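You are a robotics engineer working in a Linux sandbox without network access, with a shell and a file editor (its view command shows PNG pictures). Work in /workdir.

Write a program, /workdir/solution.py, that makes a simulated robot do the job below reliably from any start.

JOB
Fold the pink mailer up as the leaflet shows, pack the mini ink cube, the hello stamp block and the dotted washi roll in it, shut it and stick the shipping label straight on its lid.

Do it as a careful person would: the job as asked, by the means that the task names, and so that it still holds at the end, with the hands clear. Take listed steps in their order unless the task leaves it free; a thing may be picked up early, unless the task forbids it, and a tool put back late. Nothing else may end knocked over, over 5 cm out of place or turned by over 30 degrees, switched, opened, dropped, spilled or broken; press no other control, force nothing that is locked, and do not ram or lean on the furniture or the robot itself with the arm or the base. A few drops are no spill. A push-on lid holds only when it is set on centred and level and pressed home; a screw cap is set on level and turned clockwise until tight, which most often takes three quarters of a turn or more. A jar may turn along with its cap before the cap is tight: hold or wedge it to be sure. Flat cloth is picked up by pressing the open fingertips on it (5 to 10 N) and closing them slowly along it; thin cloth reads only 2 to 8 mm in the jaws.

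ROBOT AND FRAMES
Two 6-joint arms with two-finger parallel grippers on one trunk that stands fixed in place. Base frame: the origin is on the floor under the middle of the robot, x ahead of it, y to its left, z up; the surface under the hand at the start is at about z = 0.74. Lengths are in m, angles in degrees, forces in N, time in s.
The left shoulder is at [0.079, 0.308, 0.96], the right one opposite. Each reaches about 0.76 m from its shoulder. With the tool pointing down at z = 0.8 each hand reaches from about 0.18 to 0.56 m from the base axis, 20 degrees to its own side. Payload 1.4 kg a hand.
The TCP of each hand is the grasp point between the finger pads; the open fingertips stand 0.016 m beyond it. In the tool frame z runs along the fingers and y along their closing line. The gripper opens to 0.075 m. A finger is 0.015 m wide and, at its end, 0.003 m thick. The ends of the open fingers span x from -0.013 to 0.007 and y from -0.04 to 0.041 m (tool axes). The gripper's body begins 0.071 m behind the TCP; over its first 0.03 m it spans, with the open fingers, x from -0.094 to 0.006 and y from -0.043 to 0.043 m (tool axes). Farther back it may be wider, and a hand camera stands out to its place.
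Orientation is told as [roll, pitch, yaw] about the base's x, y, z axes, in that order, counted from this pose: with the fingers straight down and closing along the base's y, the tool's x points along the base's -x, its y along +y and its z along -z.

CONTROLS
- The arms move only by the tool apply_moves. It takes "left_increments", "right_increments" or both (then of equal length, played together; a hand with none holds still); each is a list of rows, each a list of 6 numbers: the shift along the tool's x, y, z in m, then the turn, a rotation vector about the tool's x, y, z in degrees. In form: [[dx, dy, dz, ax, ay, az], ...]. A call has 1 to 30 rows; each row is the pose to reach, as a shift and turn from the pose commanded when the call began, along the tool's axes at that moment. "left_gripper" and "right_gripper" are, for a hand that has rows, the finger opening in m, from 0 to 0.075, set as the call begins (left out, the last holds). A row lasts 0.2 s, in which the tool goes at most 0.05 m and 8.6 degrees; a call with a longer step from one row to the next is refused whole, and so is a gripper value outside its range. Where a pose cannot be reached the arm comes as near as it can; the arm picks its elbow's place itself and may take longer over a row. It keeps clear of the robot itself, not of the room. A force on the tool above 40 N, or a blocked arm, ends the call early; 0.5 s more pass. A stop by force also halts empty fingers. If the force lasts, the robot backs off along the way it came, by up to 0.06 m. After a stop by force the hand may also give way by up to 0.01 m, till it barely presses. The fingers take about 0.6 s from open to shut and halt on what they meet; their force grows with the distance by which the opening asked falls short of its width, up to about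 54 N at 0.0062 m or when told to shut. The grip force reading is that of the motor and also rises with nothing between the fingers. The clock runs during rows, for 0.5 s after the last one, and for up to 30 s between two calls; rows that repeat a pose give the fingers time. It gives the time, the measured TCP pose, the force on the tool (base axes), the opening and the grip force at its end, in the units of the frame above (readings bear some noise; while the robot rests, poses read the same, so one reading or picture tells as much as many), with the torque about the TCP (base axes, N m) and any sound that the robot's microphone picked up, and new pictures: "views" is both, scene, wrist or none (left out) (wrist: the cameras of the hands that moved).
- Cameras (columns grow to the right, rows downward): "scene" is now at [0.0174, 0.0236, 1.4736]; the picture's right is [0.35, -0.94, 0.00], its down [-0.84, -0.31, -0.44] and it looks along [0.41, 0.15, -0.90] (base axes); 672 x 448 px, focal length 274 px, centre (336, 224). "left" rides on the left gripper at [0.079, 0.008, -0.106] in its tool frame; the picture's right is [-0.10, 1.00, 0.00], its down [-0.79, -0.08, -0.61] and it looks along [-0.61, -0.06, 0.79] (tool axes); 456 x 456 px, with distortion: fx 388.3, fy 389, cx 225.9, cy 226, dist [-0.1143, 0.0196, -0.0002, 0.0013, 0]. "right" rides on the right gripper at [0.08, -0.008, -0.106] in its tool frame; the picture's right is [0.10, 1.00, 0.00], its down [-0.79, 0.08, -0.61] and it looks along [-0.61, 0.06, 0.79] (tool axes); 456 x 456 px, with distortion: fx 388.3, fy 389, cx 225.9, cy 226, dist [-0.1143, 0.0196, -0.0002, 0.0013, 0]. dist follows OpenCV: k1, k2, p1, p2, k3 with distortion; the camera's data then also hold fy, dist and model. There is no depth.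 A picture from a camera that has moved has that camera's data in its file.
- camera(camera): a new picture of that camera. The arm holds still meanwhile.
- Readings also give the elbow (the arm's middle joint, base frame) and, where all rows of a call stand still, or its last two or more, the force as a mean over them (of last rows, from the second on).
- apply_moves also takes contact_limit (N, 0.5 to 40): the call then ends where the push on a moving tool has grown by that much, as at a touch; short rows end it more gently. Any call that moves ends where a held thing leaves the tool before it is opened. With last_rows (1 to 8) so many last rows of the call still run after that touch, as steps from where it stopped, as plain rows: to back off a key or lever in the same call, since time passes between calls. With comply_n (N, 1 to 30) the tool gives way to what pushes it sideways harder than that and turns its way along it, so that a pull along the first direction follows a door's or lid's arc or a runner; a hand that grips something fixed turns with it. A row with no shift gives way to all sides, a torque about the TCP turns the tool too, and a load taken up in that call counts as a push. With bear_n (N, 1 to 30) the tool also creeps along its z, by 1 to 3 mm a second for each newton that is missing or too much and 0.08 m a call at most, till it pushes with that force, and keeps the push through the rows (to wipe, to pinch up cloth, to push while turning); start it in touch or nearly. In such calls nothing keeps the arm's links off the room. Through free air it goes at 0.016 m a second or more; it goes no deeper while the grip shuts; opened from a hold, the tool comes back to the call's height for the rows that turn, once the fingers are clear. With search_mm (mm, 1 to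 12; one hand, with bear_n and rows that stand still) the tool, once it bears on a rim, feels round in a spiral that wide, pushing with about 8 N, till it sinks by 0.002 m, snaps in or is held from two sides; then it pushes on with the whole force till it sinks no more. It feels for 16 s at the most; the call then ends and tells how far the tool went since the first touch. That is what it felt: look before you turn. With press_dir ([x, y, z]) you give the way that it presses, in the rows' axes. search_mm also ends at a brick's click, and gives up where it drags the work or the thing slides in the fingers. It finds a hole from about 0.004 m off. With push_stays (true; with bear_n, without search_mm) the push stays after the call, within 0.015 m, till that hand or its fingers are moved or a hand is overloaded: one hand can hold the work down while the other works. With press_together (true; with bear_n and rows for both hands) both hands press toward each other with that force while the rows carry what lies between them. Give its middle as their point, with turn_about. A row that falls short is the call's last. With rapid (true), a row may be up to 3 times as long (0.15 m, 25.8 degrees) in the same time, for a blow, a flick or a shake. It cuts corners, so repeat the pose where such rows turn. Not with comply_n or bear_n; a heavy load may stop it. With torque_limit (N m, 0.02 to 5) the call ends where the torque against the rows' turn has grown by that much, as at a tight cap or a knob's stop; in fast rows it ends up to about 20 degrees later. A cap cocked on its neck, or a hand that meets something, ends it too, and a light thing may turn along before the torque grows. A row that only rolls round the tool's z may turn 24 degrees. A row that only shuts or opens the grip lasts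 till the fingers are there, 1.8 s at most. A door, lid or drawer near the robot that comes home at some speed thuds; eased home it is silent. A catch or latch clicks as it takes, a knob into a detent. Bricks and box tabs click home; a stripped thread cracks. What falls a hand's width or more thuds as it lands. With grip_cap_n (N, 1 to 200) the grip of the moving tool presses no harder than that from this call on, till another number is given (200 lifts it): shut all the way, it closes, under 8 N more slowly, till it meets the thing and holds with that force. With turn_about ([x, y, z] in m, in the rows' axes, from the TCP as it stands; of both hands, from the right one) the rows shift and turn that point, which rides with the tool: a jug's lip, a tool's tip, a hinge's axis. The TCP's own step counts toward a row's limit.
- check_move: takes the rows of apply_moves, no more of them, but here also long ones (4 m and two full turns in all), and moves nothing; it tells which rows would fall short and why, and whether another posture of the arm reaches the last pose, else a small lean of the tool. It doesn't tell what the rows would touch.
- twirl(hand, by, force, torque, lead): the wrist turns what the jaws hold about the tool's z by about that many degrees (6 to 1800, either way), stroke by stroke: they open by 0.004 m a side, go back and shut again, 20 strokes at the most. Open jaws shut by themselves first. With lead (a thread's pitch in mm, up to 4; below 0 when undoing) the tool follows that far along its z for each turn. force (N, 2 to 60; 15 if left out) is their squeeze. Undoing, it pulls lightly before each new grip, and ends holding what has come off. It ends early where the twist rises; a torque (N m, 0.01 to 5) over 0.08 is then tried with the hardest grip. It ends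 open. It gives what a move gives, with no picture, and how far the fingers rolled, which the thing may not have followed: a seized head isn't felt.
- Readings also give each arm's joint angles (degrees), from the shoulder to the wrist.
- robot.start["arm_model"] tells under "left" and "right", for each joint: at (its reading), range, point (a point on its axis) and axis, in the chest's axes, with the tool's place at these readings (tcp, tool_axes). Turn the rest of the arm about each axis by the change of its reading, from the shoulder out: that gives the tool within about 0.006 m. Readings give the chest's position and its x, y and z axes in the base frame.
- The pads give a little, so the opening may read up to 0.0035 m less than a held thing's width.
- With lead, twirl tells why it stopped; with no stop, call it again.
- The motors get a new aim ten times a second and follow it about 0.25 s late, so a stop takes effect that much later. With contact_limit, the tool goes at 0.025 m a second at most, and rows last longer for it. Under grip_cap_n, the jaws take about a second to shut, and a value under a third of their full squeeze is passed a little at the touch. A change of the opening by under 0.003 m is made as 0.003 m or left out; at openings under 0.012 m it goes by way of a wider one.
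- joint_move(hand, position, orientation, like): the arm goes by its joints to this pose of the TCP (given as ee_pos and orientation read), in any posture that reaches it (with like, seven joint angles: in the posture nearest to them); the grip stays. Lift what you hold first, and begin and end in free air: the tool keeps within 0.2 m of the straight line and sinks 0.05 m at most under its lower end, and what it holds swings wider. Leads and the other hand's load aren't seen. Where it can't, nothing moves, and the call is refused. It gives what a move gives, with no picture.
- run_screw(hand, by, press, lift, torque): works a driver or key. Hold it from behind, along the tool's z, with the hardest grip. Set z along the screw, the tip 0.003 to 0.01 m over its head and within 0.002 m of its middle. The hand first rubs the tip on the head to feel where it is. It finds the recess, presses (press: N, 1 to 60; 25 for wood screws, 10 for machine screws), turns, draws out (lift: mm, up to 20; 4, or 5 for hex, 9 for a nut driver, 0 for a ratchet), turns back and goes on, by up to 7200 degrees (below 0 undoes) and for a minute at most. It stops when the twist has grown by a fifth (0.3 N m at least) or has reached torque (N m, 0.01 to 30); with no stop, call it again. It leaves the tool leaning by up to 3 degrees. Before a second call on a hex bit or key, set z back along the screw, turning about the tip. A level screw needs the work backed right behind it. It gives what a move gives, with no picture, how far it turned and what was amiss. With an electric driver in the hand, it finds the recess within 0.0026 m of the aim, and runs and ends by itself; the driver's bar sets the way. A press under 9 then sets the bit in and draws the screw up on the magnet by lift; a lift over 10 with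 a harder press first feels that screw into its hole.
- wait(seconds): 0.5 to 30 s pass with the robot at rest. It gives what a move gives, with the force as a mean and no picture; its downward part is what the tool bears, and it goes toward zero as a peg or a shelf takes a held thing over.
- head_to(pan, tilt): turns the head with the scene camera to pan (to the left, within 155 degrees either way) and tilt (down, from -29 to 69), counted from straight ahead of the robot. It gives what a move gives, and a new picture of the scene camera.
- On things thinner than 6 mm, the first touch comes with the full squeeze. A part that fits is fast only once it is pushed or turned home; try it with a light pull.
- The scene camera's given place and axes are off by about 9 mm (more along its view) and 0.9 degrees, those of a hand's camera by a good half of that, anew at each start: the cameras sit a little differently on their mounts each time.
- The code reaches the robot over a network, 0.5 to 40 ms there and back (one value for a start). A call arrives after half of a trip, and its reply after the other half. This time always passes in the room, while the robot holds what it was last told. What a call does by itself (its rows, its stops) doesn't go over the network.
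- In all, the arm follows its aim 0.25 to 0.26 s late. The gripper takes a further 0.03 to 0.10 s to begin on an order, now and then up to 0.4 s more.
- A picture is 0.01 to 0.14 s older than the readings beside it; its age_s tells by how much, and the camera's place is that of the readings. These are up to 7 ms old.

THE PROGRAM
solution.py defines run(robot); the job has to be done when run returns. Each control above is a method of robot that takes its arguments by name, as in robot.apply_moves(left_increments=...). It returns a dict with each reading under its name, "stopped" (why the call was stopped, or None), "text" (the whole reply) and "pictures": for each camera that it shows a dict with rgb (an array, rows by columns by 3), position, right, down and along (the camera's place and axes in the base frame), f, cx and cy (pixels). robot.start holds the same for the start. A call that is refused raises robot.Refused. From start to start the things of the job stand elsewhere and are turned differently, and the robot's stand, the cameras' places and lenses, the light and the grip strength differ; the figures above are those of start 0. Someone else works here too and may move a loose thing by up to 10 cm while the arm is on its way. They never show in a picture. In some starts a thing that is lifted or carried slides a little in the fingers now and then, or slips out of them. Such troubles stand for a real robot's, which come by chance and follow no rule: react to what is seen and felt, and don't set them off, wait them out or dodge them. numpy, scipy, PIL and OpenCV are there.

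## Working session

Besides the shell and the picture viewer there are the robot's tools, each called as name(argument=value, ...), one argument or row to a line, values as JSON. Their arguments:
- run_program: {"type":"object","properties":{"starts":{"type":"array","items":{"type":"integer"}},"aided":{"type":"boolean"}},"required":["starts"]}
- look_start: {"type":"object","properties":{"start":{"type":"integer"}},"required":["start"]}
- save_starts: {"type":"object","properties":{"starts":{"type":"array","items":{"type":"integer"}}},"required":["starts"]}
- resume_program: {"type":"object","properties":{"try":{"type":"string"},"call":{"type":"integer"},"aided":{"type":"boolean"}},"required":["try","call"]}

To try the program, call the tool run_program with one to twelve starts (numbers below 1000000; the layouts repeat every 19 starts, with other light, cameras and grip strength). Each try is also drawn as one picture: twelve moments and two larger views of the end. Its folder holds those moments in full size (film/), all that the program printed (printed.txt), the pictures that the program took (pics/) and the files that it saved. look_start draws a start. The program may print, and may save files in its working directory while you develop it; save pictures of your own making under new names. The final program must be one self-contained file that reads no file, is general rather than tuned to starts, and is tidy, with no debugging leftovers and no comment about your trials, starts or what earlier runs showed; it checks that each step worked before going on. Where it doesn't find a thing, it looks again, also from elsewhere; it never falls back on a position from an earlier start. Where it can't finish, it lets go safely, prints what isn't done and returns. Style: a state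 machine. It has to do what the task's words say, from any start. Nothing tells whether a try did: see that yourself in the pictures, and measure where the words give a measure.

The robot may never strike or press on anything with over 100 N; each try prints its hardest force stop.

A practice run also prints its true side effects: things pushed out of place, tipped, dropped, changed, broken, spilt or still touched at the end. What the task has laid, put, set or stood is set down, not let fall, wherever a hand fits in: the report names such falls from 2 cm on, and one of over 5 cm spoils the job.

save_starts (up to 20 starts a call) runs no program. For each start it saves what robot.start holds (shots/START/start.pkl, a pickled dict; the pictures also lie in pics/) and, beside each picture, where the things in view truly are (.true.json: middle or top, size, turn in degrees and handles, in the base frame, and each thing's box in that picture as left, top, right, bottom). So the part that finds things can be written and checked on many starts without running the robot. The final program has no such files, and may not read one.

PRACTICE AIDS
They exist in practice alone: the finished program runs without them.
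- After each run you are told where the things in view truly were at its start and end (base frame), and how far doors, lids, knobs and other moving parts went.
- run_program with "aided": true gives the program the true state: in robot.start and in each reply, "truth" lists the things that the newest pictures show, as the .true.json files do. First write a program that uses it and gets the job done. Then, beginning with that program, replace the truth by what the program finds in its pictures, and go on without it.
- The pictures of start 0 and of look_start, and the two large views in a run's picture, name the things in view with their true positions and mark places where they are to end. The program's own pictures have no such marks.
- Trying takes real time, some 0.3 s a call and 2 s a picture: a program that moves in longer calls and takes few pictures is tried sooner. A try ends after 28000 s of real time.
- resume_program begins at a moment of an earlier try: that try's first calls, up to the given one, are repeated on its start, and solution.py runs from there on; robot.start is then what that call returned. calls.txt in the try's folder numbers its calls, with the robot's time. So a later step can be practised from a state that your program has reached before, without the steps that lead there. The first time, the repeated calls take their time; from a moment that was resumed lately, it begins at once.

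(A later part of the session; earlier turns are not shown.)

run_program(
  starts=[97,98,100,101,103,104],
  aided=true,
)

```text
start 97: the program ran to its end; ended at 632 s after 443 calls; force stops 0; side effects: km box front is still touched; km box right side is still touched; km box right inner is still touched; picture: runs/079_start97/film.png
truly, at the start (base frame, m): pink mailer middle [0.341, 0.043, 0.75], turned -93.0 degrees; mini ink cube middle [0.498, 0.384, 0.758], turned -16.0 degrees; pink mailer inside top [0.345, 0.043, 0.752], turned -93.0 degrees; hello stamp block middle [0.541, 0.198, 0.758], turned -128.0 degrees; dotted washi roll middle [0.28, 0.331, 0.757], turned 128.0 degrees; shipping label middle [0.396, -0.226, 0.824], turned -89.0 degrees; pink mailer right front ear middle [0.26, -0.055, 0.75], turned to -0.0 degrees (shut 90.0, open 0.0); pink mailer right outer wall middle [0.336, -0.067, 0.75], turned to 0.0 degrees (shut 90.0, open 0.0); pink mailer right wall top middle [0.335, -0.097, 0.75], turned to -0.0 degrees (shut 90.0, open 0.0); pink mailer left inner wall middle [0.349, 0.212, 0.75], turned to -0.0 degrees (shut 90.0, open 0.0); pink mailer front wall middle [0.263, 0.047, 0.75], turned to 0.0 degrees (shut 90.0, open 0.0); pink mailer right inner wall middle [0.333, -0.125, 0.75], turned to -0.0 degrees (shut 90.0, open 0.0); pink mailer left wall top middle [0.348, 0.183, 0.75], turned to -0.0 degrees (shut 90.0, open 0.0); pink mailer right back ear middle [0.413, -0.063, 0.75], turned to 0.0 degrees (shut 90.0, open 0.0); pink mailer left outer wall middle [0.346, 0.153, 0.75], turned to 0.0 degrees (shut 90.0, open 0.0); pink mailer left front ear middle [0.269, 0.149, 0.75], turned to -0.0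 degrees (shut 90.0, open 0.0)
truly, at the end (base frame, m): pink mailer middle [0.366, 0.091, 0.75], turned -89.0 degrees; mini ink cube middle [0.498, 0.384, 0.758], turned -16.0 degrees; pink mailer inside top [0.37, 0.091, 0.752], turned -89.0 degrees; hello stamp block middle [0.409, 0.417, 0.758], turned 180.0 degrees; pink mailer right front ear middle [0.339, 0.011, 0.776], turned to 91.1 degrees (shut 90.0, open 0.0); pink mailer right wall top middle [0.368, 0.011, 0.804], turned to 82.1 degrees (shut 90.0, open 0.0); pink mailer right inner wall middle [0.368, 0.021, 0.779], turned to 83.3 degrees (shut 90.0, open 0.0); pink mailer right outer wall middle [0.368, 0.008, 0.777], turned to 89.8 degrees (shut 90.0, open 0.0); pink mailer front wall middle [0.314, 0.09, 0.777], turned to 89.3 degrees (shut 90.0, open 0.0); pink mailer left wall top middle [0.364, 0.172, 0.804], turned to 79.9 degrees (shut 90.0, open 0.0); pink mailer left inner wall middle [0.364, 0.168, 0.779], turned to 99.2 degrees (shut 90.0, open 0.0); pink mailer right back ear middle [0.398, 0.013, 0.776], turned to 92.1 degrees (shut 90.0, open 0.0); pink mailer left outer wall middle [0.364, 0.175, 0.777], turned to 89.5 degrees (shut 90.0, open 0.0); green project mat middle [0.374, 0.089, 0.744], turned -89.0 degrees; pink mailer right lid wing middle [0.421, 0.002, 0.854], turned to 1.0 degrees (shut 90.0, open 0.0); pink mailer back wall middle [0.418, 0.093, 0.777], turned to 88.7 degrees (shut 90.0, open 0.0)
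truly, parts that move: pink mailer right front ear turns from 90 (shut) to 0 (open) degrees: -0 at the start, -0 to 153.5 on the way, 91.1 at the end; pink mailer right outer wall turns from 90 (shut) to 0 (open) degrees: 0 at the start, 0 to 90.5 on the way, 89.8 at the end; pink mailer right wall top turns from 90 (shut) to 0 (open) degrees: -0 at the start, -0.3 to 98.6 on the way, 82.1 at the end; pink mailer left inner wall turns from 90 (shut) to 0 (open) degrees: -0 at the start, -0 to 110.1 on the way, 99.2 at the end; pink mailer front wall turns from 90 (shut) to 0 (open) degrees: 0 at the start, 0 to 89.3 on the way, 89.3 at the end; pink mailer right inner wall turns from 90 (shut) to 0 (open) degrees: -0 at the start, -0.2 to 83.3 on the way, 83.3 at the end; pink mailer left wall top turns from 90 (shut) to 0 (open) degrees: -0 at the start, -0 to 99.1 on the way, 79.9 at the end; pink mailer right back ear turns from 90 (shut) to 0 (open) degrees: 0 at the start, -11.3 to 157.2 on the way, 92.1 at the end
stand_back: the back wall does not stand
side_wall: the inner wall does not go down
side_wall: the inner wall does not go down

start 98: the program ran to its end; ended at 416 s after 298 calls; force stops 0; side effects: km box right inner is still touched; km box left side is still touched; picture: runs/079_start98/film.png
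truly, at the start (base frame, m): pink mailer middle [0.244, 0.058, 0.75], turned -89.0 degrees; mini ink cube middle [0.448, 0.404, 0.758], turned -136.0 degrees; pink mailer inside top [0.248, 0.058, 0.752], turned -89.0 degrees; hello stamp block middle [0.343, 0.413, 0.758], turned -12.0 degrees; dotted washi roll middle [0.476, 0.325, 0.757], turned -48.0 degrees; shipping label middle [0.339, -0.256, 0.824], turned -89.0 degrees; pink mailer right outer wall middle [0.246, -0.052, 0.75], turned to 0.0 degrees (shut 90.0, open 0.0); pink mailer right back ear middle [0.322, -0.044, 0.75], turned to 0.0 degrees (shut 90.0, open 0.0); pink mailer right wall top middle [0.246, -0.082, 0.75], turned to -0.0 degrees (shut 90.0, open 0.0); pink mailer right inner wall middle [0.247, -0.111, 0.75], turned to -0.0 degrees (shut 90.0, open 0.0); pink mailer back wall middle [0.322, 0.059, 0.75], turned to -0.0 degrees (shut 90.0, open 0.0); green project mat middle [0.319, 0.059, 0.744], turned -89.0 degrees; pink mailer right lid wing middle [0.401, -0.031, 0.75], turned to 0.0 degrees (shut 90.0, open 0.0); pink mailer front wall middle [0.167, 0.057, 0.75], turned to 0.0 degrees (shut 90.0, open 0.0); pink mailer lid middle [0.399, 0.06, 0.75], turned to -0.0 degrees (shut 90.0, open 0.0); pink mailer left inner wall middle [0.242, 0.226, 0.75], turned to -0.0 degrees (shut 90.0, open 0.0)
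truly, at the end (base frame, m): pink mailer middle [0.356, 0.066, 0.75], turned -89.0 degrees; mini ink cube middle [0.448, 0.404, 0.758], turned -136.0 degrees; pink mailer inside top [0.36, 0.066, 0.752], turned -89.0 degrees; hello stamp block middle [0.343, 0.413, 0.758], turned -12.0 degrees; pink mailer left outer wall middle [0.354, 0.176, 0.75], turned to -0.0 degrees (shut 90.0, open 0.0); pink mailer right inner wall middle [0.358, -0.103, 0.75], turned to 0.2 degrees (shut 90.0, open 0.0); pink mailer left wall top middle [0.354, 0.205, 0.75], turned to 0.3 degrees (shut 90.0, open 0.0); pink mailer right wall top middle [0.357, -0.074, 0.75], turned to -0.2 degrees (shut 90.0, open 0.0); pink mailer left front ear middle [0.297, 0.145, 0.784], turned to 89.9 degrees (shut 90.0, open 0.0); pink mailer left inner wall middle [0.354, 0.234, 0.751], turned to 0.0 degrees (shut 90.0, open 0.0); pink mailer left back ear middle [0.386, 0.145, 0.777], turned to 91.1 degrees (shut 90.0, open 0.0); pink mailer right outer wall middle [0.357, -0.044, 0.75], turned to 0.0 degrees (shut 90.0, open 0.0); pink mailer right front ear middle [0.286, -0.037, 0.766], turned to 0.6 degrees (shut 90.0, open 0.0); pink mailer right back ear middle [0.414, -0.036, 0.775], turned to -8.8 degrees (shut 90.0, open 0.0); pink mailer left lid wing middle [0.412, 0.157, 0.854], turned to 1.3 degrees (shut 90.0, open 0.0); green project mat middle [0.319, 0.059, 0.744], turned -89.0 degrees
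truly, parts that move: pink mailer right outer wall turns from 90 (shut) to 0 (open) degrees: 0 at the start, 0 to 3.5 on the way, 0 at the end; pink mailer right back ear turns from 90 (shut) to 0 (open) degrees: 0 at the start, -8.8 to 1.1 on the way, -8.8 at the end; pink mailer right wall top turns from 90 (shut) to 0 (open) degrees: -0 at the start, -0.2 to 0.2 on the way, -0.2 at the end; pink mailer right inner wall turns from 90 (shut) to 0 (open) degrees: -0 at the start, -0 to 0.2 on the way, 0.2 at the end; pink mailer back wall turns from 90 (shut) to 0 (open) degrees: -0 at the start, -0 to 146.3 on the way, 86 at the end; pink mailer right lid wing turns from 90 (shut) to 0 (open) degrees: 0 at the start, 0 to 0 on the way, 0 at the end; pink mailer front wall turns from 90 (shut) to 0 (open) degrees: 0 at the start, 0 to 72.5 on the way, 38.1 at the end; pink mailer lid turns from 90 (shut) to 0 (open) degrees: -0 at the start, -0.3 to 11.2 on the way, 1.5 at the end
raise_lid: the mailer does not look as expected
square_up: the mailer does not look as expected
stand_front: the fingers do not stay on the side wall

start 100: the program ran to its end; ended at 449 s after 341 calls; force stops 0; side effects: km box right inner is still touched; picture: runs/079_start100/film.png
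truly, at the start (base frame, m): pink mailer middle [0.287, -0.031, 0.75], turned -90.0 degrees; mini ink cube middle [0.496, 0.133, 0.758], turned -40.0 degrees; pink mailer inside top [0.291, -0.031, 0.752], turned -90.0 degrees; hello stamp block middle [0.27, 0.34, 0.758], turned 53.0 degrees; dotted washi roll middle [0.304, 0.22, 0.757], turned 138.0 degrees; shipping label middle [0.378, -0.345, 0.824], turned -90.0 degrees; pink mailer right outer wall middle [0.287, -0.141, 0.75], turned to 0.0 degrees (shut 90.0, open 0.0); pink mailer right back ear middle [0.364, -0.133, 0.75], turned to 0.0 degrees (shut 90.0, open 0.0); pink mailer right wall top middle [0.287, -0.17, 0.75], turned to -0.0 degrees (shut 90.0, open 0.0); pink mailer back wall middle [0.365, -0.03, 0.75], turned to -0.0 degrees (shut 90.0, open 0.0); green project mat middle [0.362, -0.03, 0.744], turned -90.0 degrees; pink mailer left inner wall middle [0.287, 0.138, 0.75], turned to -0.0 degrees (shut 90.0, open 0.0); pink mailer right inner wall middle [0.287, -0.199, 0.75], turned to -0.0 degrees (shut 90.0, open 0.0); pink mailer right front ear middle [0.211, -0.133, 0.75], turned to -0.0 degrees (shut 90.0, open 0.0); pink mailer right lid wing middle [0.442, -0.121, 0.75], turned to 0.0 degrees (shut 90.0, open 0.0); pink mailer left wall top middle [0.287, 0.109, 0.75], turned to -0.0 degrees (shut 90.0, open 0.0)
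truly, at the end (base frame, m): pink mailer middle [0.362, -0.027, 0.751], turned -91.0 degrees; mini ink cube middle [0.486, 0.228, 0.758], turned 0.0 degrees; pink mailer inside top [0.366, -0.027, 0.752], turned -91.0 degrees; hello stamp block middle [0.27, 0.34, 0.758], turned 53.0 degrees; dotted washi roll middle [0.408, 0.216, 0.757], turned 143.0 degrees; pink mailer right inner wall middle [0.359, -0.196, 0.75], turned to 0.2 degrees (shut 90.0, open 0.0); pink mailer right wall top middle [0.359, -0.167, 0.75], turned to -0.2 degrees (shut 90.0, open 0.0); pink mailer left back ear middle [0.421, 0.074, 0.775], turned to -1.1 degrees (shut 90.0, open 0.0); pink mailer right outer wall middle [0.36, -0.137, 0.751], turned to 0.0 degrees (shut 90.0, open 0.0); pink mailer left lid wing middle [0.433, 0.062, 0.853], turned to 0.7 degrees (shut 90.0, open 0.0); pink mailer right front ear middle [0.289, -0.128, 0.766], turned to 0.5 degrees (shut 90.0, open 0.0); pink mailer left inner wall middle [0.366, 0.142, 0.751], turned to 0.0 degrees (shut 90.0, open 0.0); pink mailer left wall top middle [0.366, 0.113, 0.751], turned to 0.0 degrees (shut 90.0, open 0.0); pink mailer left outer wall middle [0.365, 0.083, 0.751], turned to 0.0 degrees (shut 90.0, open 0.0); pink mailer right back ear middle [0.416, -0.131, 0.775], turned to -1.1 degrees (shut 90.0, open 0.0); pink mailer right lid wing middle [0.429, -0.12, 0.853], turned to 0.0 degrees (shut 90.0, open 0.0)
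truly, parts that move: pink mailer right outer wall turns from 90 (shut) to 0 (open) degrees: 0 at the start, 0 to 3.5 on the way, 0 at the end; pink mailer right back ear turns from 90 (shut) to 0 (open) degrees: 0 at the start, -3.8 to 0.8 on the way, -1.1 at the end; pink mailer right wall top turns from 90 (shut) to 0 (open) degrees: -0 at the start, -0.2 to 0.6 on the way, -0.2 at the end; pink mailer back wall turns from 90 (shut) to 0 (open) degrees: -0 at the start, -0.1 to 137.3 on the way, 79.9 at the end; pink mailer left inner wall turns from 90 (shut) to 0 (open) degrees: -0 at the start, -0 to -0 on the way, 0 at the end; pink mailer right inner wall turns from 90 (shut) to 0 (open) degrees: -0 at the start, -0 to 0.2 on the way, 0.2 at the end; pink mailer right front ear turns from 90 (shut) to 0 (open) degrees: -0 at the start, -0 to 0.5 on the way, 0.5 at the end; pink mailer right lid wing turns from 90 (shut) to 0 (open) degrees: 0 at the start, 0 to 0 on the way, 0 at the end
make_room: the ink cube is not where it was
square_up: the mailer does not come to lie square
stand_back: the back wall does not stand

start 101: the program ran to its end; ended at 977 s after 645 calls; force stops 0; side effects: none; picture: runs/079_start101/film.png
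truly, at the start (base frame, m): pink mailer middle [0.377, 0.034, 0.75], turned 155.0 degrees; mini ink cube middle [0.418, 0.385, 0.758], turned -140.0 degrees; pink mailer inside top [0.376, 0.03, 0.752], turned 155.0 degrees; hello stamp block middle [0.264, 0.382, 0.758], turned 72.0 degrees; dotted washi roll middle [0.537, 0.18, 0.757], turned -10.0 degrees; shipping label middle [0.396, -0.29, 0.824], turned -89.0 degrees; pink mailer right back ear middle [0.252, 0.008, 0.75], turned to 0.0 degrees (shut 90.0, open 0.0); pink mailer right lid wing middle [0.229, -0.068, 0.75], turned to 0.0 degrees (shut 90.0, open 0.0); pink mailer back wall middle [0.344, -0.037, 0.75], turned to -0.0 degrees (shut 90.0, open 0.0); pink mailer right outer wall middle [0.278, 0.081, 0.75], turned to 0.0 degrees (shut 90.0, open 0.0); pink mailer right wall top middle [0.251, 0.093, 0.75], turned to -0.0 degrees (shut 90.0, open 0.0); pink mailer lid middle [0.311, -0.106, 0.75], turned to -0.0 degrees (shut 90.0, open 0.0); pink mailer right inner wall middle [0.225, 0.106, 0.75], turned to -0.0 degrees (shut 90.0, open 0.0); green project mat middle [0.374, 0.024, 0.744], turned -89.0 degrees; pink mailer right front ear middle [0.318, 0.147, 0.75], turned to -0.0 degrees (shut 90.0, open 0.0); pink mailer tuck flap middle [0.28, -0.172, 0.75], turned to -0.0 degrees (shut 90.0, open 0.0)
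truly, at the end (base frame, m): shipping label middle [0.357, 0.015, 0.803], turned -91.0 degrees; label feeder middle [0.442, -0.289, 0.786], turned -89.0 degrees; pink mailer left wall top middle [0.355, 0.114, 0.804], turned to 80.0 degrees (shut 90.0, open 0.0); pink mailer left inner wall middle [0.355, 0.11, 0.779], turned to 99.1 degrees (shut 90.0, open 0.0); pink mailer right wall top middle [0.35, -0.046, 0.804], turned to 80.5 degrees (shut 90.0, open 0.0); pink mailer right outer wall middle [0.349, -0.05, 0.777], turned to 89.5 degrees (shut 90.0, open 0.0); pink mailer right inner wall middle [0.35, -0.043, 0.779], turned to 98.6 degrees (shut 90.0, open 0.0); pink mailer right lid wing middle [0.351, -0.037, 0.782], turned to 94.2 degrees (shut 90.0, open 0.0)
truly, parts that move: pink mailer right back ear turns from 90 (shut) to 0 (open) degrees: 0 at the start, -9.8 to 156.5 on the way, 90.6 at the end; pink mailer right lid wing turns from 90 (shut) to 0 (open) degrees: 0 at the start, 0 to 159 on the way, 94.2 at the end; pink mailer back wall turns from 90 (shut) to 0 (open) degrees: -0 at the start, -0 to 147 on the way, 91.2 at the end; pink mailer right outer wall turns from 90 (shut) to 0 (open) degrees: 0 at the start, -0.1 to 90.5 on the way, 89.5 at the end; pink mailer right wall top turns from 90 (shut) to 0 (open) degrees: -0 at the start, -0.2 to 99.3 on the way, 80.5 at the end; pink mailer lid turns from 90 (shut) to 0 (open) degrees: -0 at the start, -8.9 to 91.5 on the way, 91.5 at the end; pink mailer right inner wall turns from 90 (shut) to 0 (open) degrees: -0 at the start, -0 to 110 on the way, 98.6 at the end; pink mailer right front ear turns from 90 (shut) to 0 (open) degrees: -0 at the start, -0 to 154.5 on the way, 89.4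 at the end
The mailer is folded, packed, shut and labelled.

start 103: the program ran to its end; ended at 978 s after 695 calls; force stops 0; side effects: km label is still touched; picture: runs/079_start103/film.png
truly, at the start (base frame, m): pink mailer middle [0.293, -0.016, 0.75], turned -90.0 degrees; mini ink cube middle [0.407, 0.316, 0.758], turned -170.0 degrees; pink mailer inside top [0.297, -0.016, 0.752], turned -90.0 degrees; hello stamp block middle [0.334, 0.298, 0.758], turned -136.0 degrees; dotted washi roll middle [0.516, 0.162, 0.757], turned -178.0 degrees; shipping label middle [0.383, -0.331, 0.824], turned -90.0 degrees; pink mailer right outer wall middle [0.293, -0.126, 0.75], turned to 0.0 degrees (shut 90.0, open 0.0); pink mailer left inner wall middle [0.292, 0.153, 0.75], turned to -0.0 degrees (shut 90.0, open 0.0); pink mailer right front ear middle [0.216, -0.118, 0.75], turned to -0.0 degrees (shut 90.0, open 0.0); pink mailer front wall middle [0.215, -0.016, 0.75], turned to 0.0 degrees (shut 90.0, open 0.0); pink mailer left wall top middle [0.292, 0.124, 0.75], turned to -0.0 degrees (shut 90.0, open 0.0); pink mailer right wall top middle [0.293, -0.156, 0.75], turned to -0.0 degrees (shut 90.0, open 0.0); pink mailer left back ear middle [0.369, 0.087, 0.75], turned to 0.0 degrees (shut 90.0, open 0.0); pink mailer left outer wall middle [0.292, 0.094, 0.75], turned to 0.0 degrees (shut 90.0, open 0.0); pink mailer right back ear middle [0.369, -0.118, 0.75], turned to 0.0 degrees (shut 90.0, open 0.0); pink mailer back wall middle [0.371, -0.016, 0.75], turned to -0.0 degrees (shut 90.0, open 0.0)
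truly, at the end (base frame, m): pink mailer middle [0.37, -0.009, 0.75], turned -90.0 degrees; shipping label middle [0.379, -0.028, 0.816], turned -90.0 degrees; pink mailer lid middle [0.37, -0.009, 0.806], turned to 85.9 degrees (shut 90.0, open 0.0); pink mailer back wall middle [0.421, -0.009, 0.777], turned to 91.5 degrees (shut 90.0, open 0.0); pink mailer tuck flap middle [0.303, -0.008, 0.793], turned to 43.8 degrees (shut 90.0, open 0.0); pink mailer front wall middle [0.319, -0.008, 0.777], turned to 90.6 degrees (shut 90.0, open 0.0); pink mailer right wall top middle [0.369, -0.089, 0.804], turned to 79.7 degrees (shut 90.0, open 0.0); pink mailer right lid wing middle [0.368, -0.08, 0.787], turned to 92.6 degrees (shut 90.0, open 0.0); pink mailer right inner wall middle [0.369, -0.085, 0.779], turned to 99.4 degrees (shut 90.0, open 0.0); pink mailer right outer wall middle [0.369, -0.092, 0.777], turned to 89.6 degrees (shut 90.0, open 0.0); pink mailer right front ear middle [0.34, -0.089, 0.775], turned to 89.5 degrees (shut 90.0, open 0.0); green project mat middle [0.368, -0.015, 0.744], turned -90.0 degrees; pink mailer left wall top middle [0.371, 0.071, 0.804], turned to 79.8 degrees (shut 90.0, open 0.0); pink mailer left inner wall middle [0.371, 0.068, 0.779], turned to 99.3 degrees (shut 90.0, open 0.0); label feeder middle [0.429, -0.331, 0.786], turned -90.0 degrees; mailer leaflet middle [0.712, -0.045, 0.873], turned -87.0 degrees
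truly, parts that move: pink mailer right outer wall turns from 90 (shut) to 0 (open) degrees: 0 at the start, -0.1 to 90.5 on the way, 89.6 at the end; pink mailer left inner wall turns from 90 (shut) to 0 (open) degrees: -0 at the start, -0 to 110 on the way, 99.3 at the end; pink mailer right front ear turns from 90 (shut) to 0 (open) degrees: -0 at the start, -0 to 151.4 on the way, 89.5 at the end; pink mailer front wall turns from 90 (shut) to 0 (open) degrees: 0 at the start, 0 to 91.4 on the way, 90.6 at the end; pink mailer left wall top turns from 90 (shut) to 0 (open) degrees: -0 at the start, -0 to 98.8 on the way, 79.8 at the end; pink mailer right wall top turns from 90 (shut) to 0 (open) degrees: -0 at the start, -0.2 to 99.3 on the way, 79.7 at the end; pink mailer left back ear turns from 90 (shut) to 0 (open) degrees: 0 at the start, -22.9 to 151.1 on the way, 89.4 at the end; pink mailer left outer wall turns from 90 (shut) to 0 (open) degrees: 0 at the start, 0 to 90.5 on the way, 89.6 at the end
stand_ear: the fingers do not stay on the floor
side_wall: the inner wall does not go down
leave_label: a move was cut short (out of reach)

start 104: the program ran to its end; ended at 536 s after 373 calls; force stops 0; side effects: km box front is still touched; km box right side is still touched; km box right inner is still touched; picture: runs/079_start104/film.png
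truly, at the start (base frame, m): pink mailer middle [0.394, 0.002, 0.75], turned -89.0 degrees; mini ink cube middle [0.301, 0.192, 0.758], turned -7.0 degrees; pink mailer inside top [0.398, 0.002, 0.752], turned -89.0 degrees; hello stamp block middle [0.609, 0.216, 0.758], turned 114.0 degrees; dotted washi roll middle [0.438, 0.296, 0.757], turned -146.0 degrees; shipping label middle [0.489, -0.312, 0.824], turned -89.0 degrees; pink mailer right front ear middle [0.319, -0.101, 0.75], turned to -0.0 degrees (shut 90.0, open 0.0); pink mailer right outer wall middle [0.396, -0.108, 0.75], turned to 0.0 degrees (shut 90.0, open 0.0); pink mailer right wall top middle [0.396, -0.138, 0.75], turned to -0.0 degrees (shut 90.0, open 0.0); pink mailer front wall middle [0.317, 0.001, 0.75], turned to 0.0 degrees (shut 90.0, open 0.0); pink mailer right inner wall middle [0.397, -0.167, 0.75], turned to -0.0 degrees (shut 90.0, open 0.0); pink mailer right back ear middle [0.472, -0.099, 0.75], turned to 0.0 degrees (shut 90.0, open 0.0); pink mailer back wall middle [0.473, 0.003, 0.75], turned to -0.0 degrees (shut 90.0, open 0.0); green project mat middle [0.469, 0.003, 0.744], turned -89.0 degrees; pink mailer left front ear middle [0.316, 0.103, 0.75], turned to -0.0 degrees (shut 90.0, open 0.0); pink mailer left outer wall middle [0.393, 0.112, 0.75], turned to 0.0 degrees (shut 90.0, open 0.0)
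truly, at the end (base frame, m): pink mailer middle [0.361, 0.012, 0.75], turned -92.0 degrees; mini ink cube middle [0.349, 0.288, 0.758], turned 0.0 degrees; pink mailer inside top [0.365, 0.012, 0.752], turned -92.0 degrees; hello stamp block middle [0.56, 0.254, 0.758], turned 111.0 degrees; shipping label middle [0.49, -0.312, 0.824], turned -89.0 degrees; pink mailer right inner wall middle [0.359, -0.04, 0.814], turned to 4.8 degrees (shut 90.0, open 0.0); pink mailer right wall top middle [0.359, -0.067, 0.805], turned to 66.3 degrees (shut 90.0, open 0.0); pink mailer right front ear middle [0.329, -0.065, 0.776], turned to 95.1 degrees (shut 90.0, open 0.0); pink mailer front wall middle [0.309, 0.014, 0.777], turned to 89.3 degrees (shut 90.0, open 0.0); pink mailer right outer wall middle [0.359, -0.071, 0.777], turned to 90.6 degrees (shut 90.0, open 0.0); pink mailer left wall top middle [0.363, 0.092, 0.804], turned to 79.9 degrees (shut 90.0, open 0.0); pink mailer left inner wall middle [0.363, 0.089, 0.779], turned to 99.2 degrees (shut 90.0, open 0.0); pink mailer left outer wall middle [0.364, 0.096, 0.777], turned to 89.5 degrees (shut 90.0, open 0.0); pink mailer right back ear middle [0.388, -0.067, 0.776], turned to 95.0 degrees (shut 90.0, open 0.0); pink mailer right lid wing middle [0.412, -0.08, 0.854], turned to 0.0 degrees (shut 90.0, open 0.0); pink mailer lid middle [0.415, 0.011, 0.853], turned to 0.3 degrees (shut 90.0, open 0.0)
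truly, parts that move: pink mailer right front ear turns from 90 (shut) to 0 (open) degrees: -0 at the start, -0 to 158.4 on the way, 95.1 at the end; pink mailer right outer wall turns from 90 (shut) to 0 (open) degrees: 0 at the start, 0 to 90.6 on the way, 90.6 at the end; pink mailer right wall top turns from 90 (shut) to 0 (open) degrees: -0 at the start, -0.2 to 84 on the way, 66.3 at the end; pink mailer front wall turns from 90 (shut) to 0 (open) degrees: 0 at the start, 0 to 89.4 on the way, 89.3 at the end; pink mailer right inner wall turns from 90 (shut) to 0 (open) degrees: -0 at the start, -0 to 14.1 on the way, 4.8 at the end; pink mailer right back ear turns from 90 (shut) to 0 (open) degrees: 0 at the start, -6.9 to 159 on the way, 95 at the end; pink mailer back wall turns from 90 (shut) to 0 (open) degrees: -0 at the start, -0 to 145.1 on the way, 88.7 at the end; pink mailer left front ear turns from 90 (shut) to 0 (open) degrees: -0 at the start, -0 to 152.7 on the way, 89.4 at the end
make_room: the stamp block has been moved
other_ears: an ear does not stay in
side_wall: the inner wall does not go down
```

```bash
cd /workdir && dev/lg 79 | cut -c1-200; ls runs/079_start101/film | tail -4; dev/lg 79.101 600 650 | tail -12 | cut -c1-170
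```

```text
100: 59 make_room l;!the ink cube is not where it was;88 square_up l;!the mailer does not come to lie square;310 stand_back l;!the back wall does not stand;

101: 640 finish r;!! The mailer is folded, packed, shut and labelled.;

103: 181 stand_ear l;!the fingers do not stay on the floor;396 side_wall r;!the inner wall does not go down;685 leave_label r;!a move was cut short (out of reach);

104: 36 make_room l;!the stamp block has been moved;290 other_ears r;!an ear does not stay in;347 side_wall r;!the inner wall does not go down;

97: 214 stand_back l;!the back wall does not stand;399 side_wall r;!the inner wall does not go down;424 side_wall right f1;!the inner wall does not go down;

98: 94 raise_lid l;!the mailer does not look as expected;141 square_up l;!the mailer does not look as expected;287 stand_front l;!the fingers do not stay on the side wall;

08_827s.png
09_903s.png
10_975s.png
11_977s.png
[638] press_label r[-34 -6 56] e[-2.4 -3.2 -6.4] F[0 -0 2] g0.0 
[639] press_label r[-36 -40 57] e[-3.9 -3.2 -5.2] F[0 0 2] g0.0 
[640] press_label r[-32 -38 101] e[-0.1 -1.4 -1.4] F[-0 0 0] g0.0 
== 640 finish right f0 t=965.6
[641] travel l[-101 410 200] e[0.4 -0.3 0 ] F[0 -0 -0] g75.0 
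[642] travel r[-73 -458 200] e[0.1 1.2 -0.3] F[0 -0 0] g74.5 
[643] look s box [359.1  36.4  -1.7]  agr 0.98 323 front=88 back=90 lid=91 flap=89 lo=89(90) lt=81(80) li=98(99) lfe=90 lbe=90 lw=90(95) ro=89(90) rt=81(80) ri=98(99) rfe
[644] find white s [364.1  18.2  -0.7] (array([357.,  15.,  54.]), -91.0, 3)
[644] find white s [362.9  18.1  -0.7] (array([357.,  15.,  54.]), -91.0, 3)
!! The mailer is folded, packed, shut and labelled.
== 644 END None t=974.6
[645] end  lo:90 lt:80 li:99 lw:95 ro:90 rt:80 ri:99 rw:94 white:357,15,54,-91 t3
```

View /workdir/runs/079_start101/film.png

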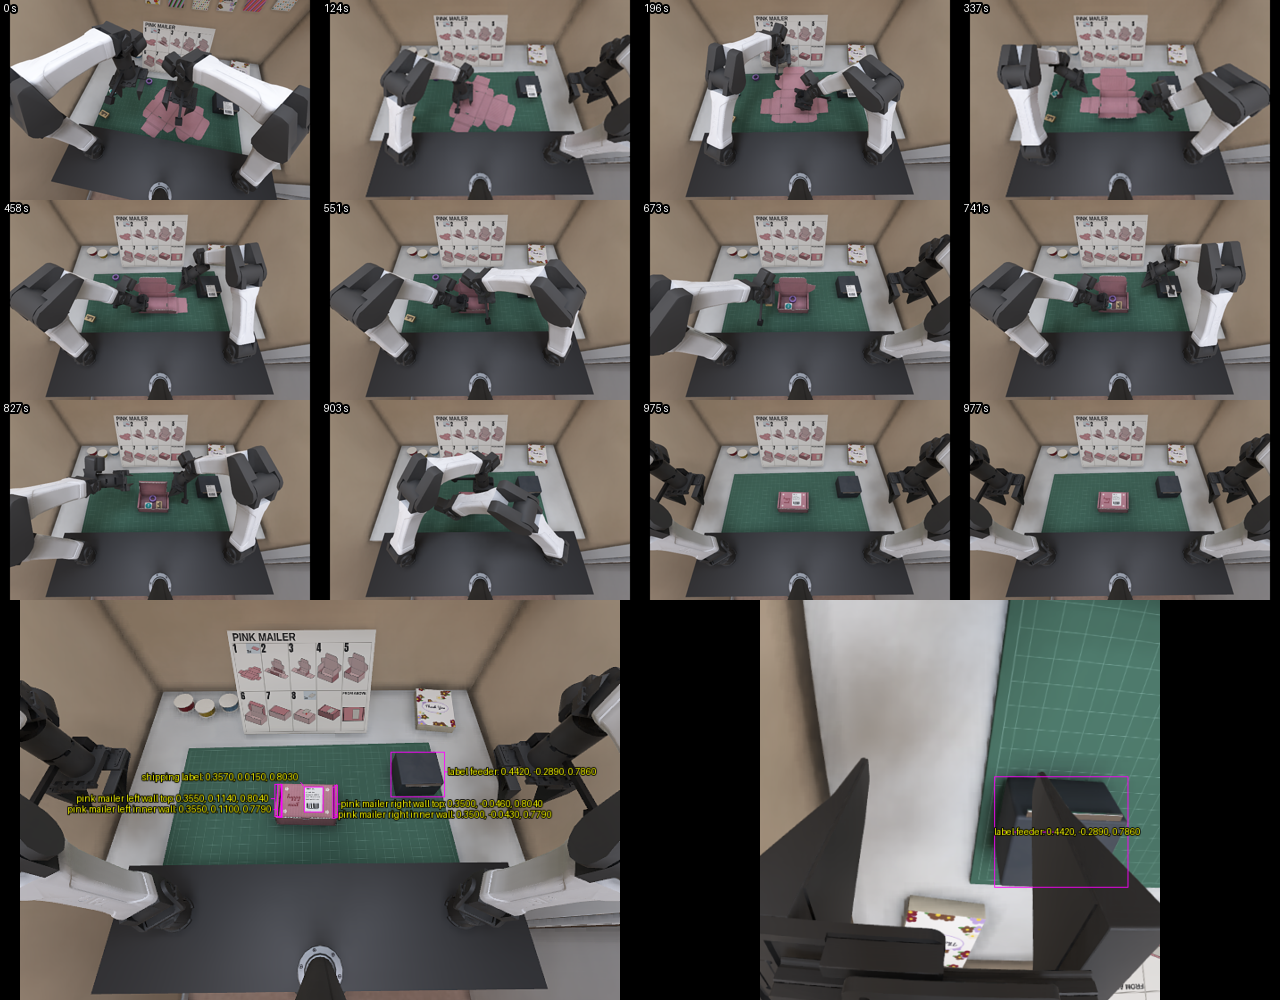

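```bash
cd /workdir && dev/lg 79.101 590 630 | cut -c1-150
```

```text
[590] lay_label r[3 -21 153] e[-0.3 -1.3 0.3] F[0 0 -0] g0.5 white:373,16,128,-92 t54
[591] find white s NOT FOUND (array([373.,  16., 128.]), -92.0, 54)
[594] look lrs box [360.1  35.5  -1.8] T353,34,-2 agr 0.97 230/136/125 front=88(89) back=90(91) lid=91(92) flap=89(88) lo=89(90) lt=81(80) li=98(99) l
[595] lay_label r[3 -20 118] e[0.2 0.5 -0.1] F[0 -0 -0] g0.5 :T353,34,-2 white:372,15,94,-92 t54
[598] look lrs box [360.   35.5  -1.7] T353,34,-2 agr 0.98 219/113/70 front=88(89) back=90(91) lid=91(92) flap=89(88) lo=89(90) lt=81(80) li=98(99) lf
[599] lay_label r[3 -20 107] e[-0.6 -0 -0.3] F[0 -0 -0] g0.5 white:373,14,85,-92 t50
[600] lay_label r[-18 -19 67] e[1.3 0.7 0.9] F[0 -0 -0] g0.5 :T352,34,-2 white:361,15,63,-91 t3
== 600 leave_label right f0 t=899.5
[601] travel l[27 -21 78] e[2.2 -1 0.5] F[-0 0 -0] g6.0 
[603] look ls box [359.5  36.7  -1.4] T352,34,-2 agr 0.93 57/25 front=88(89) back=90(91) lid=91(92) flap=89(88) lo=89(90) lt=81(80) li=98(99) lfe=90(8
[604] press_on l[25 -20 63] e[-0.5 -0.4 -1 ] F[-0 0 0] g0.0 
[608] press_on l[24 -18 56] e[-1.1 2 -0.4] F[0 -0 -2] g0.0 
[609] press_on l[24 -18 56] e[-1.2 1.7 0 ] F[0 -0 -14] g0.0 
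[610] leave_label r[-23 -22 61] e[-0.4 -0.8 -1.6] F[0 -0 0] g10.5 white:358,15,58,-91 t3
[611] leave_label r[-75 -23 87] e[2.6 -1.8 -1 ] F[-1 0 1] g10.5 white:357,15,55,-91 t3
== 611 press_label right f0 t=914.2
[612] let_go l[24 -18 55] e[-1.1 2.5 -0.8] F[0 -0 0] g0.0 
[613] let_go l[24 -18 72] e[-1.4 2.1 -3.8] F[-0 -0 1] g0.0 
[615] travel l[-0 225 124] e[-0 -0.3 -0.9] F[-0 -0 0] g75.0 
[617] travel r[-78 -22 106] e[-0 -1.4 -1.7] F[0 0 0] g0.0 
[618] travel r[30 -22 108] e[-0.7 -1.7 -0.3] F[-0 0 -0] g0.0 
[619] travel r[31 -20 82] e[0.2 -0.2 1.3] F[-0 0 -1] g0.0 
[621] look rs box [358.2  36.5  -1.9]  agr 0.96 100/265 front=88(89) back=90(91) lid=91(92) flap=89(88) lo=89(90) lt=81(80) li=98(99) lfe=90 lbe=90 lw
[622] press_label r[30 -23 58] e[-2.5 -3.5 -3.8] F[0 0 1] g0.0 
[623] press_label r[31 -5 60] e[-1.2 -1.9 -1.6] F[0 0 0] g0.0 
[624] press_label r[31 -37 57] e[-1.3 -0 -4.5] F[0 -0 1] g0.0 
[625] press_label r[17 -23 58] e[-1.7 -3 -4.4] F[0 -0 1] g0.0 
[626] press_label r[19 -5 61] e[-0.3 -1.9 -0.9] F[0 0 0] g0.0 
[627] press_label r[16 -39 57] e[-3.3 -1.9 -4.9] F[0 -0 1] g0.0 
[628] press_label r[4 -23 57] e[-2.7 -3.2 -4.9] F[0 -0 1] g0.0 
[629] press_label r[5 -4 58] e[-1 -1.5 -3.6] F[0 -0 1] g0.0 
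[630] press_label r[3 -40 56] e[-3.2 -3.3 -5.6] F[0 0 2] g0.0 
```

```bash
cd /workdir && for s in 97 101 103 104; do echo "--- $s"; grep -E 'roll_side_wall|click|!!|== .*side_wall' runs/079_start$s/log.txt | sed -E 's/side_wall\/?//; s/:T[0-9,-]+//; s/ z1 t0//' | cut -c1-130 | grep -v 'click_.*pinch\|let_go' | awk '/^== /{p=1} p' | head -48; done
```

```text
--- 97
== 317  left f0 t=450.9
[345] roll_side_wall l[-23 66 61] e[-0.9 -2.7 0.8] F[-0 -0 0] g40.8 lo:90 lt:62 li:6 lfe:90
[346] roll_side_wall l[-23 65 52] e[-0.2 -3.4 0 ] F[-0 1 -0] g43.8 lt:80 li:8 lfe:89
[347] roll_side_wall l[-23 68 43] e[-0.1 -0.7 -0.2] F[-0 0 -3] g39.0 back:87 lt:99 li:10 lfe:90
[348] roll_side_wall l[-22 67 35] e[-0 -4 0.7] F[0 1 -3] g34.1 li:30
[349] roll_side_wall l[-22 69 29] e[0.6 -4.7 1.9] F[1 1 -3] g30.1 li:44 lbe:91
[350] roll_side_wall l[-21 72 26] e[1.2 -3.5 2.2] F[1 1 -3] g25.3 li:54
[352] roll_side_wall l[-21 78 26] e[1.6 -1.5 5.6] F[1 -0 -4] g15.0 lo:89 lt:77 li:94 lfe:89 lbe:89 ro:1
[353] click_side_wall l[-20 78 25] e[2.1 -2.9 4.1] F[1 1 -2] g18.2 li:91
  call 355 apply_moves {'heard': 'click'}
[355] click_side_wall l[-20 81 24] e[2.9 -1.9 3.7] F[1 1 -9] g13.0 back:87 lt:80 li:100 
[359] click_side_wall l[-23 84 86] e[-0.3 0.3 0.5] F[0 -0 -0] g30.1 
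== 399  right f0 t=575.7
[423] roll_side_wall r[-22 -65 67] e[0.3 4.2 6.5] F[1 2 -3] g41.1 ro:90 rt:58 ri:5
[424] roll_side_wall r[-22 -63 64] e[0.7 6.1 12.6] F[2 3 -8] g44.2 rt:65 ri:6
!! : the inner wall does not go down
== 424  right f1 t=608.0
[436] roll_side_wall r[-24 -66 62] e[-1.1 2.9 1.6] F[0 1 -1] g41.4 ro:90 rt:64 ri:6
[437] roll_side_wall r[-23 -67 54] e[-0.5 2.2 1.9] F[0 1 -3] g44.5 ro:89 rt:79 ri:8
[438] roll_side_wall r[-23 -69 42] e[-0.6 0.3 -1.1] F[0 -0 -2] g39.5 rt:98 ri:14
[439] roll_side_wall r[-23 -70 37] e[-0.2 1.4 2.9] F[1 -1 -4] g33.4 ri:32
[440] roll_side_wall r[-22 -71 32] e[0.6 3.6 5.5] F[1 -1 -4] g29.8 ri:43 rbe:92
[441] roll_side_wall r[-22 -73 32] e[0.6 2.4 8.6] F[1 -0 -5] g24.2 ro:90 rt:99 ri:52
[442] roll_side_wall r[-22 -76 33] e[0.7 3.1 12.6] F[2 1 -4] g15.7 rt:82 ri:83
!! : the inner wall does not go down
== 442 END  t=632.1
--- 101
== 247  left f0 t=379.2
[276] roll_side_wall l[-22 67 63] e[0.8 -1.7 2.1] F[0 -1 -1] g41.5 lo:90 lt:62 li:6
[277] roll_side_wall l[-21 65 53] e[1.5 -4.1 0.9] F[-1 1 -0] g44.5 lt:78 li:8
[278] roll_side_wall l[-21 69 43] e[1.6 -0.4 -0.3] F[-0 0 -2] g39.5 back:86 lt:98 li:12
[279] roll_side_wall l[-21 67 36] e[1.6 -3.8 1 ] F[0 1 -3] g34.5 lt:99 li:30 lbe:91
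[280] roll_side_wall l[-20 71 30] e[2 -3.4 3.1] F[1 1 -4] g28.5 li:46 lfe:91
[281] roll_side_wall l[-20 73 27] e[2.1 -2.5 3.4] F[1 1 -3] g24.8 li:55
[282] roll_side_wall l[-20 77 27] e[2.4 -2 6.6] F[1 -0 -4] g15.5 back:88 lt:78 li:90 ro:1
[283] click_side_wall l[-20 78 27] e[2.6 -3.1 5.4] F[1 1 -2] g15.2 lo:89 lt:79 lfe:89 lbe:89
[285] click_side_wall l[-20 77 27] e[2.2 -4.2 5.5] F[1 1 -2] g17.0 lo:89 lt:73 li:93 lfe:89 lbe:89
  call 287 apply_moves {'heard': 'click'}
[287] click_side_wall l[-19 82 26] e[3.2 -1.6 5.5] F[1 1 -10] g13.0 lt:80 li:100  tan:264,383,9,72
[291] click_side_wall l[-22 85 84] e[0.1 1.6 -1.1] F[-0 -0 1] g30.0 
== 331  right f0 t=504.1
[355] roll_side_wall r[-21 -67 64] e[1.9 2.5 3.1] F[0 1 -1] g41.0 ro:90 rt:60 ri:7
[356] roll_side_wall r[-21 -64 53] e[1.9 4.6 1.5] F[-0 -1 -1] g44.0 rt:77 ri:10
[357] roll_side_wall r[-20 -68 43] e[2.1 0.9 -0.2] F[-0 -0 -2] g39.0 rt:99 ri:13
[358] roll_side_wall r[-20 -67 36] e[2.4 4.2 1.2] F[-0 -1 -3] g34.0 ri:31 rbe:92
[359] roll_side_wall r[-19 -69 29] e[3.2 5.4 2.7] F[0 -1 -3] g30.2 ri:45
[360] roll_side_wall r[-19 -72 28] e[3 3.6 4.1] F[0 -1 -3] g24.3 ri:56 rfe:91
[361] roll_side_wall r[-20 -76 27] e[2.7 3.3 7.1] F[0 -0 -2] g15.8 rt:78 ri:90 rbe:91
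[362] click_side_wall r[-19 -76 28] e[3 4.5 6.2] F[0 -1 -1] g15.2 ro:89 ri:91 rfe:89 rbe:89
  call 364 apply_moves {'heard': 'click'}
[364] click_side_wall r[-20 -81 28] e[2.9 2.5 7 ] F[1 -1 -9] g13.0 rt:80 ri:100 
[368] click_side_wall r[-22 -84 83] e[0 -0.3 -2.2] F[-0 -0 1] g30.0 back:90
!! The mailer is folded, packed, shut and labelled.
--- 103
== 315  left f0 t=435.7
[343] roll_side_wall l[-22 68 62] e[-0 -1.3 1.6] F[0 -1 -1] g40.9 back:85 lid:1 lo:89 lt:63 li:7
[344] roll_side_wall l[-22 65 53] e[0.5 -3.6 0.8] F[-0 1 -1] g43.9 back:86 lo:90 lt:79 li:9 lfe:90
[345] roll_side_wall l[-22 68 43] e[0.1 -0.9 -0.7] F[-0 1 -2] g39.1 lt:98 li:14
[346] roll_side_wall l[-21 67 35] e[1 -4.5 0.7] F[0 1 -3] g34.0 lt:99 li:32
[347] roll_side_wall l[-22 69 29] e[0.8 -5.5 1.9] F[0 1 -3] g30.2 li:45
[348] roll_side_wall l[-21 72 27] e[1.5 -3.7 3.2] F[1 1 -3] g24.4 li:56
[349] roll_side_wall l[-21 76 27] e[1.4 -3 6.8] F[1 -0 -3] g15.3 lo:89 lt:78 li:91 ro:1
[350] click_side_wall l[-21 76 26] e[1.7 -4.5 5.2] F[1 1 -1] g18.3 lt:82 li:85 lfe:89 lbe:89
  call 352 apply_moves {'heard': 'click'}
[352] click_side_wall l[-21 80 26] e[1.8 -3.6 5.6] F[1 1 -9] g12.8 lt:80 li:101 
[356] click_side_wall l[-23 84 85] e[-0.5 0.6 -0.9] F[-0 -0 0] g30.0 back:89 
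== 396  right f0 t=556.5
[420] roll_side_wall r[-22 -64 66] e[0 4.8 5.7] F[1 2 -3] g40.7 ro:90 rt:58 ri:4 rfe:91
[421] roll_side_wall r[-22 -62 64] e[0.6 6.8 12.5] F[3 3 -11] g43.7 rt:66 ri:5
!! : the inner wall does not go down
== 421  right f1 t=588.0
[433] roll_side_wall r[-25 -66 60] e[-2.5 3.2 -0.6] F[-0 -0 1] g40.9 ro:90 rt:65 ri:5
[434] roll_side_wall r[-25 -64 51] e[-2.4 4.4 -0.6] F[-0 -1 -0] g43.9 rt:82 ri:7
[435] roll_side_wall r[-25 -67 42] e[-2.2 2.1 -1 ] F[0 -1 -2] g39.1 rt:99 ri:12
[436] roll_side_wall r[-24 -66 34] e[-1.5 5.4 -0.3] F[0 -2 -2] g34.0 ri:31
[437] roll_side_wall r[-23 -68 28] e[-0.3 6 1.3] F[1 -1 -2] g30.2 ri:45 rbe:92
[438] roll_side_wall r[-23 -71 26] e[-0.2 4.9 2.6] F[1 -1 -3] g25.2 ri:54
[441] roll_side_wall r[-22 -76 26] e[0.3 3.5 6 ] F[1 -0 -3] g14.9 back:89 ro:89 rt:76 ri:94 rfe:89 rbe:89
[442] click_side_wall r[-21 -76 26] e[1.8 4.5 4.3] F[1 -1 -0] g18.1 rt:78 ri:91
  call 444 apply_moves {'heard': 'click'}
[444] click_side_wall r[-21 -79 25] e[1.5 4 4.1] F[1 -1 -8] g12.8 rt:80 ri:101 
[448] click_side_wall r[-23 -84 84] e[-0.5 -0.5 -1.5] F[-0 0 1] g29.8 
!! leave_label: a move was cut short (out of reach)
--- 104
== 239  left f0 t=347.1
[267] roll_side_wall l[-22 67 63] e[0.3 -1.6 2.5] F[0 -2 -2] g41.0 lo:90 lt:61 li:6 lfe:91
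[268] roll_side_wall l[-22 65 53] e[0.3 -3.3 1.7] F[0 0 -2] g44.1 lt:77 li:8
[269] roll_side_wall l[-22 69 43] e[0.3 -0 -0.2] F[-0 0 -3] g39.1 lt:96 li:14
[270] roll_side_wall l[-21 68 35] e[1.4 -2.8 0.5] F[-0 1 -3] g34.2 back:86 lt:98 li:32 lbe:89
[271] roll_side_wall l[-20 72 29] e[2.2 -2.3 2.5] F[0 1 -3] g28.1 li:48
[272] roll_side_wall l[-21 73 27] e[1.5 -2.8 3.2] F[0 1 -3] g25.5 li:54 lfe:90 lbe:90
[274] roll_side_wall l[-20 78 27] e[2.7 -1.2 6.8] F[1 -0 -3] g15.2 lo:89 lt:76 li:94 lfe:89 lbe:89 ro:1 
[275] click_side_wall l[-19 78 26] e[3.6 -2.6 4.2] F[0 1 -0] g18.2 back:85 lt:77 li:91
  call 277 apply_moves {'heard': 'click'}
[277] click_side_wall l[-19 82 25] e[3.9 -1 4.8] F[0 1 -8] g12.9 lt:80 li:100 
[281] click_side_wall l[-24 84 85] e[-1.2 0.2 -0.8] F[0 -0 0] g30.0 
!! other_ears: an ear does not stay in
== 347  right f0 t=504.3
[371] roll_side_wall r[-23 -66 66] e[-0.5 3.4 5.7] F[2 3 -4] g41.0 back:87 ro:91 rt:59 ri:4 rbe:95
[372] roll_side_wall r[-22 -63 64] e[-0 6 12.2] F[3 4 -11] g44.1 rt:66 ri:5
!! : the inner wall does not go down
== 372 END  t=535.6
```

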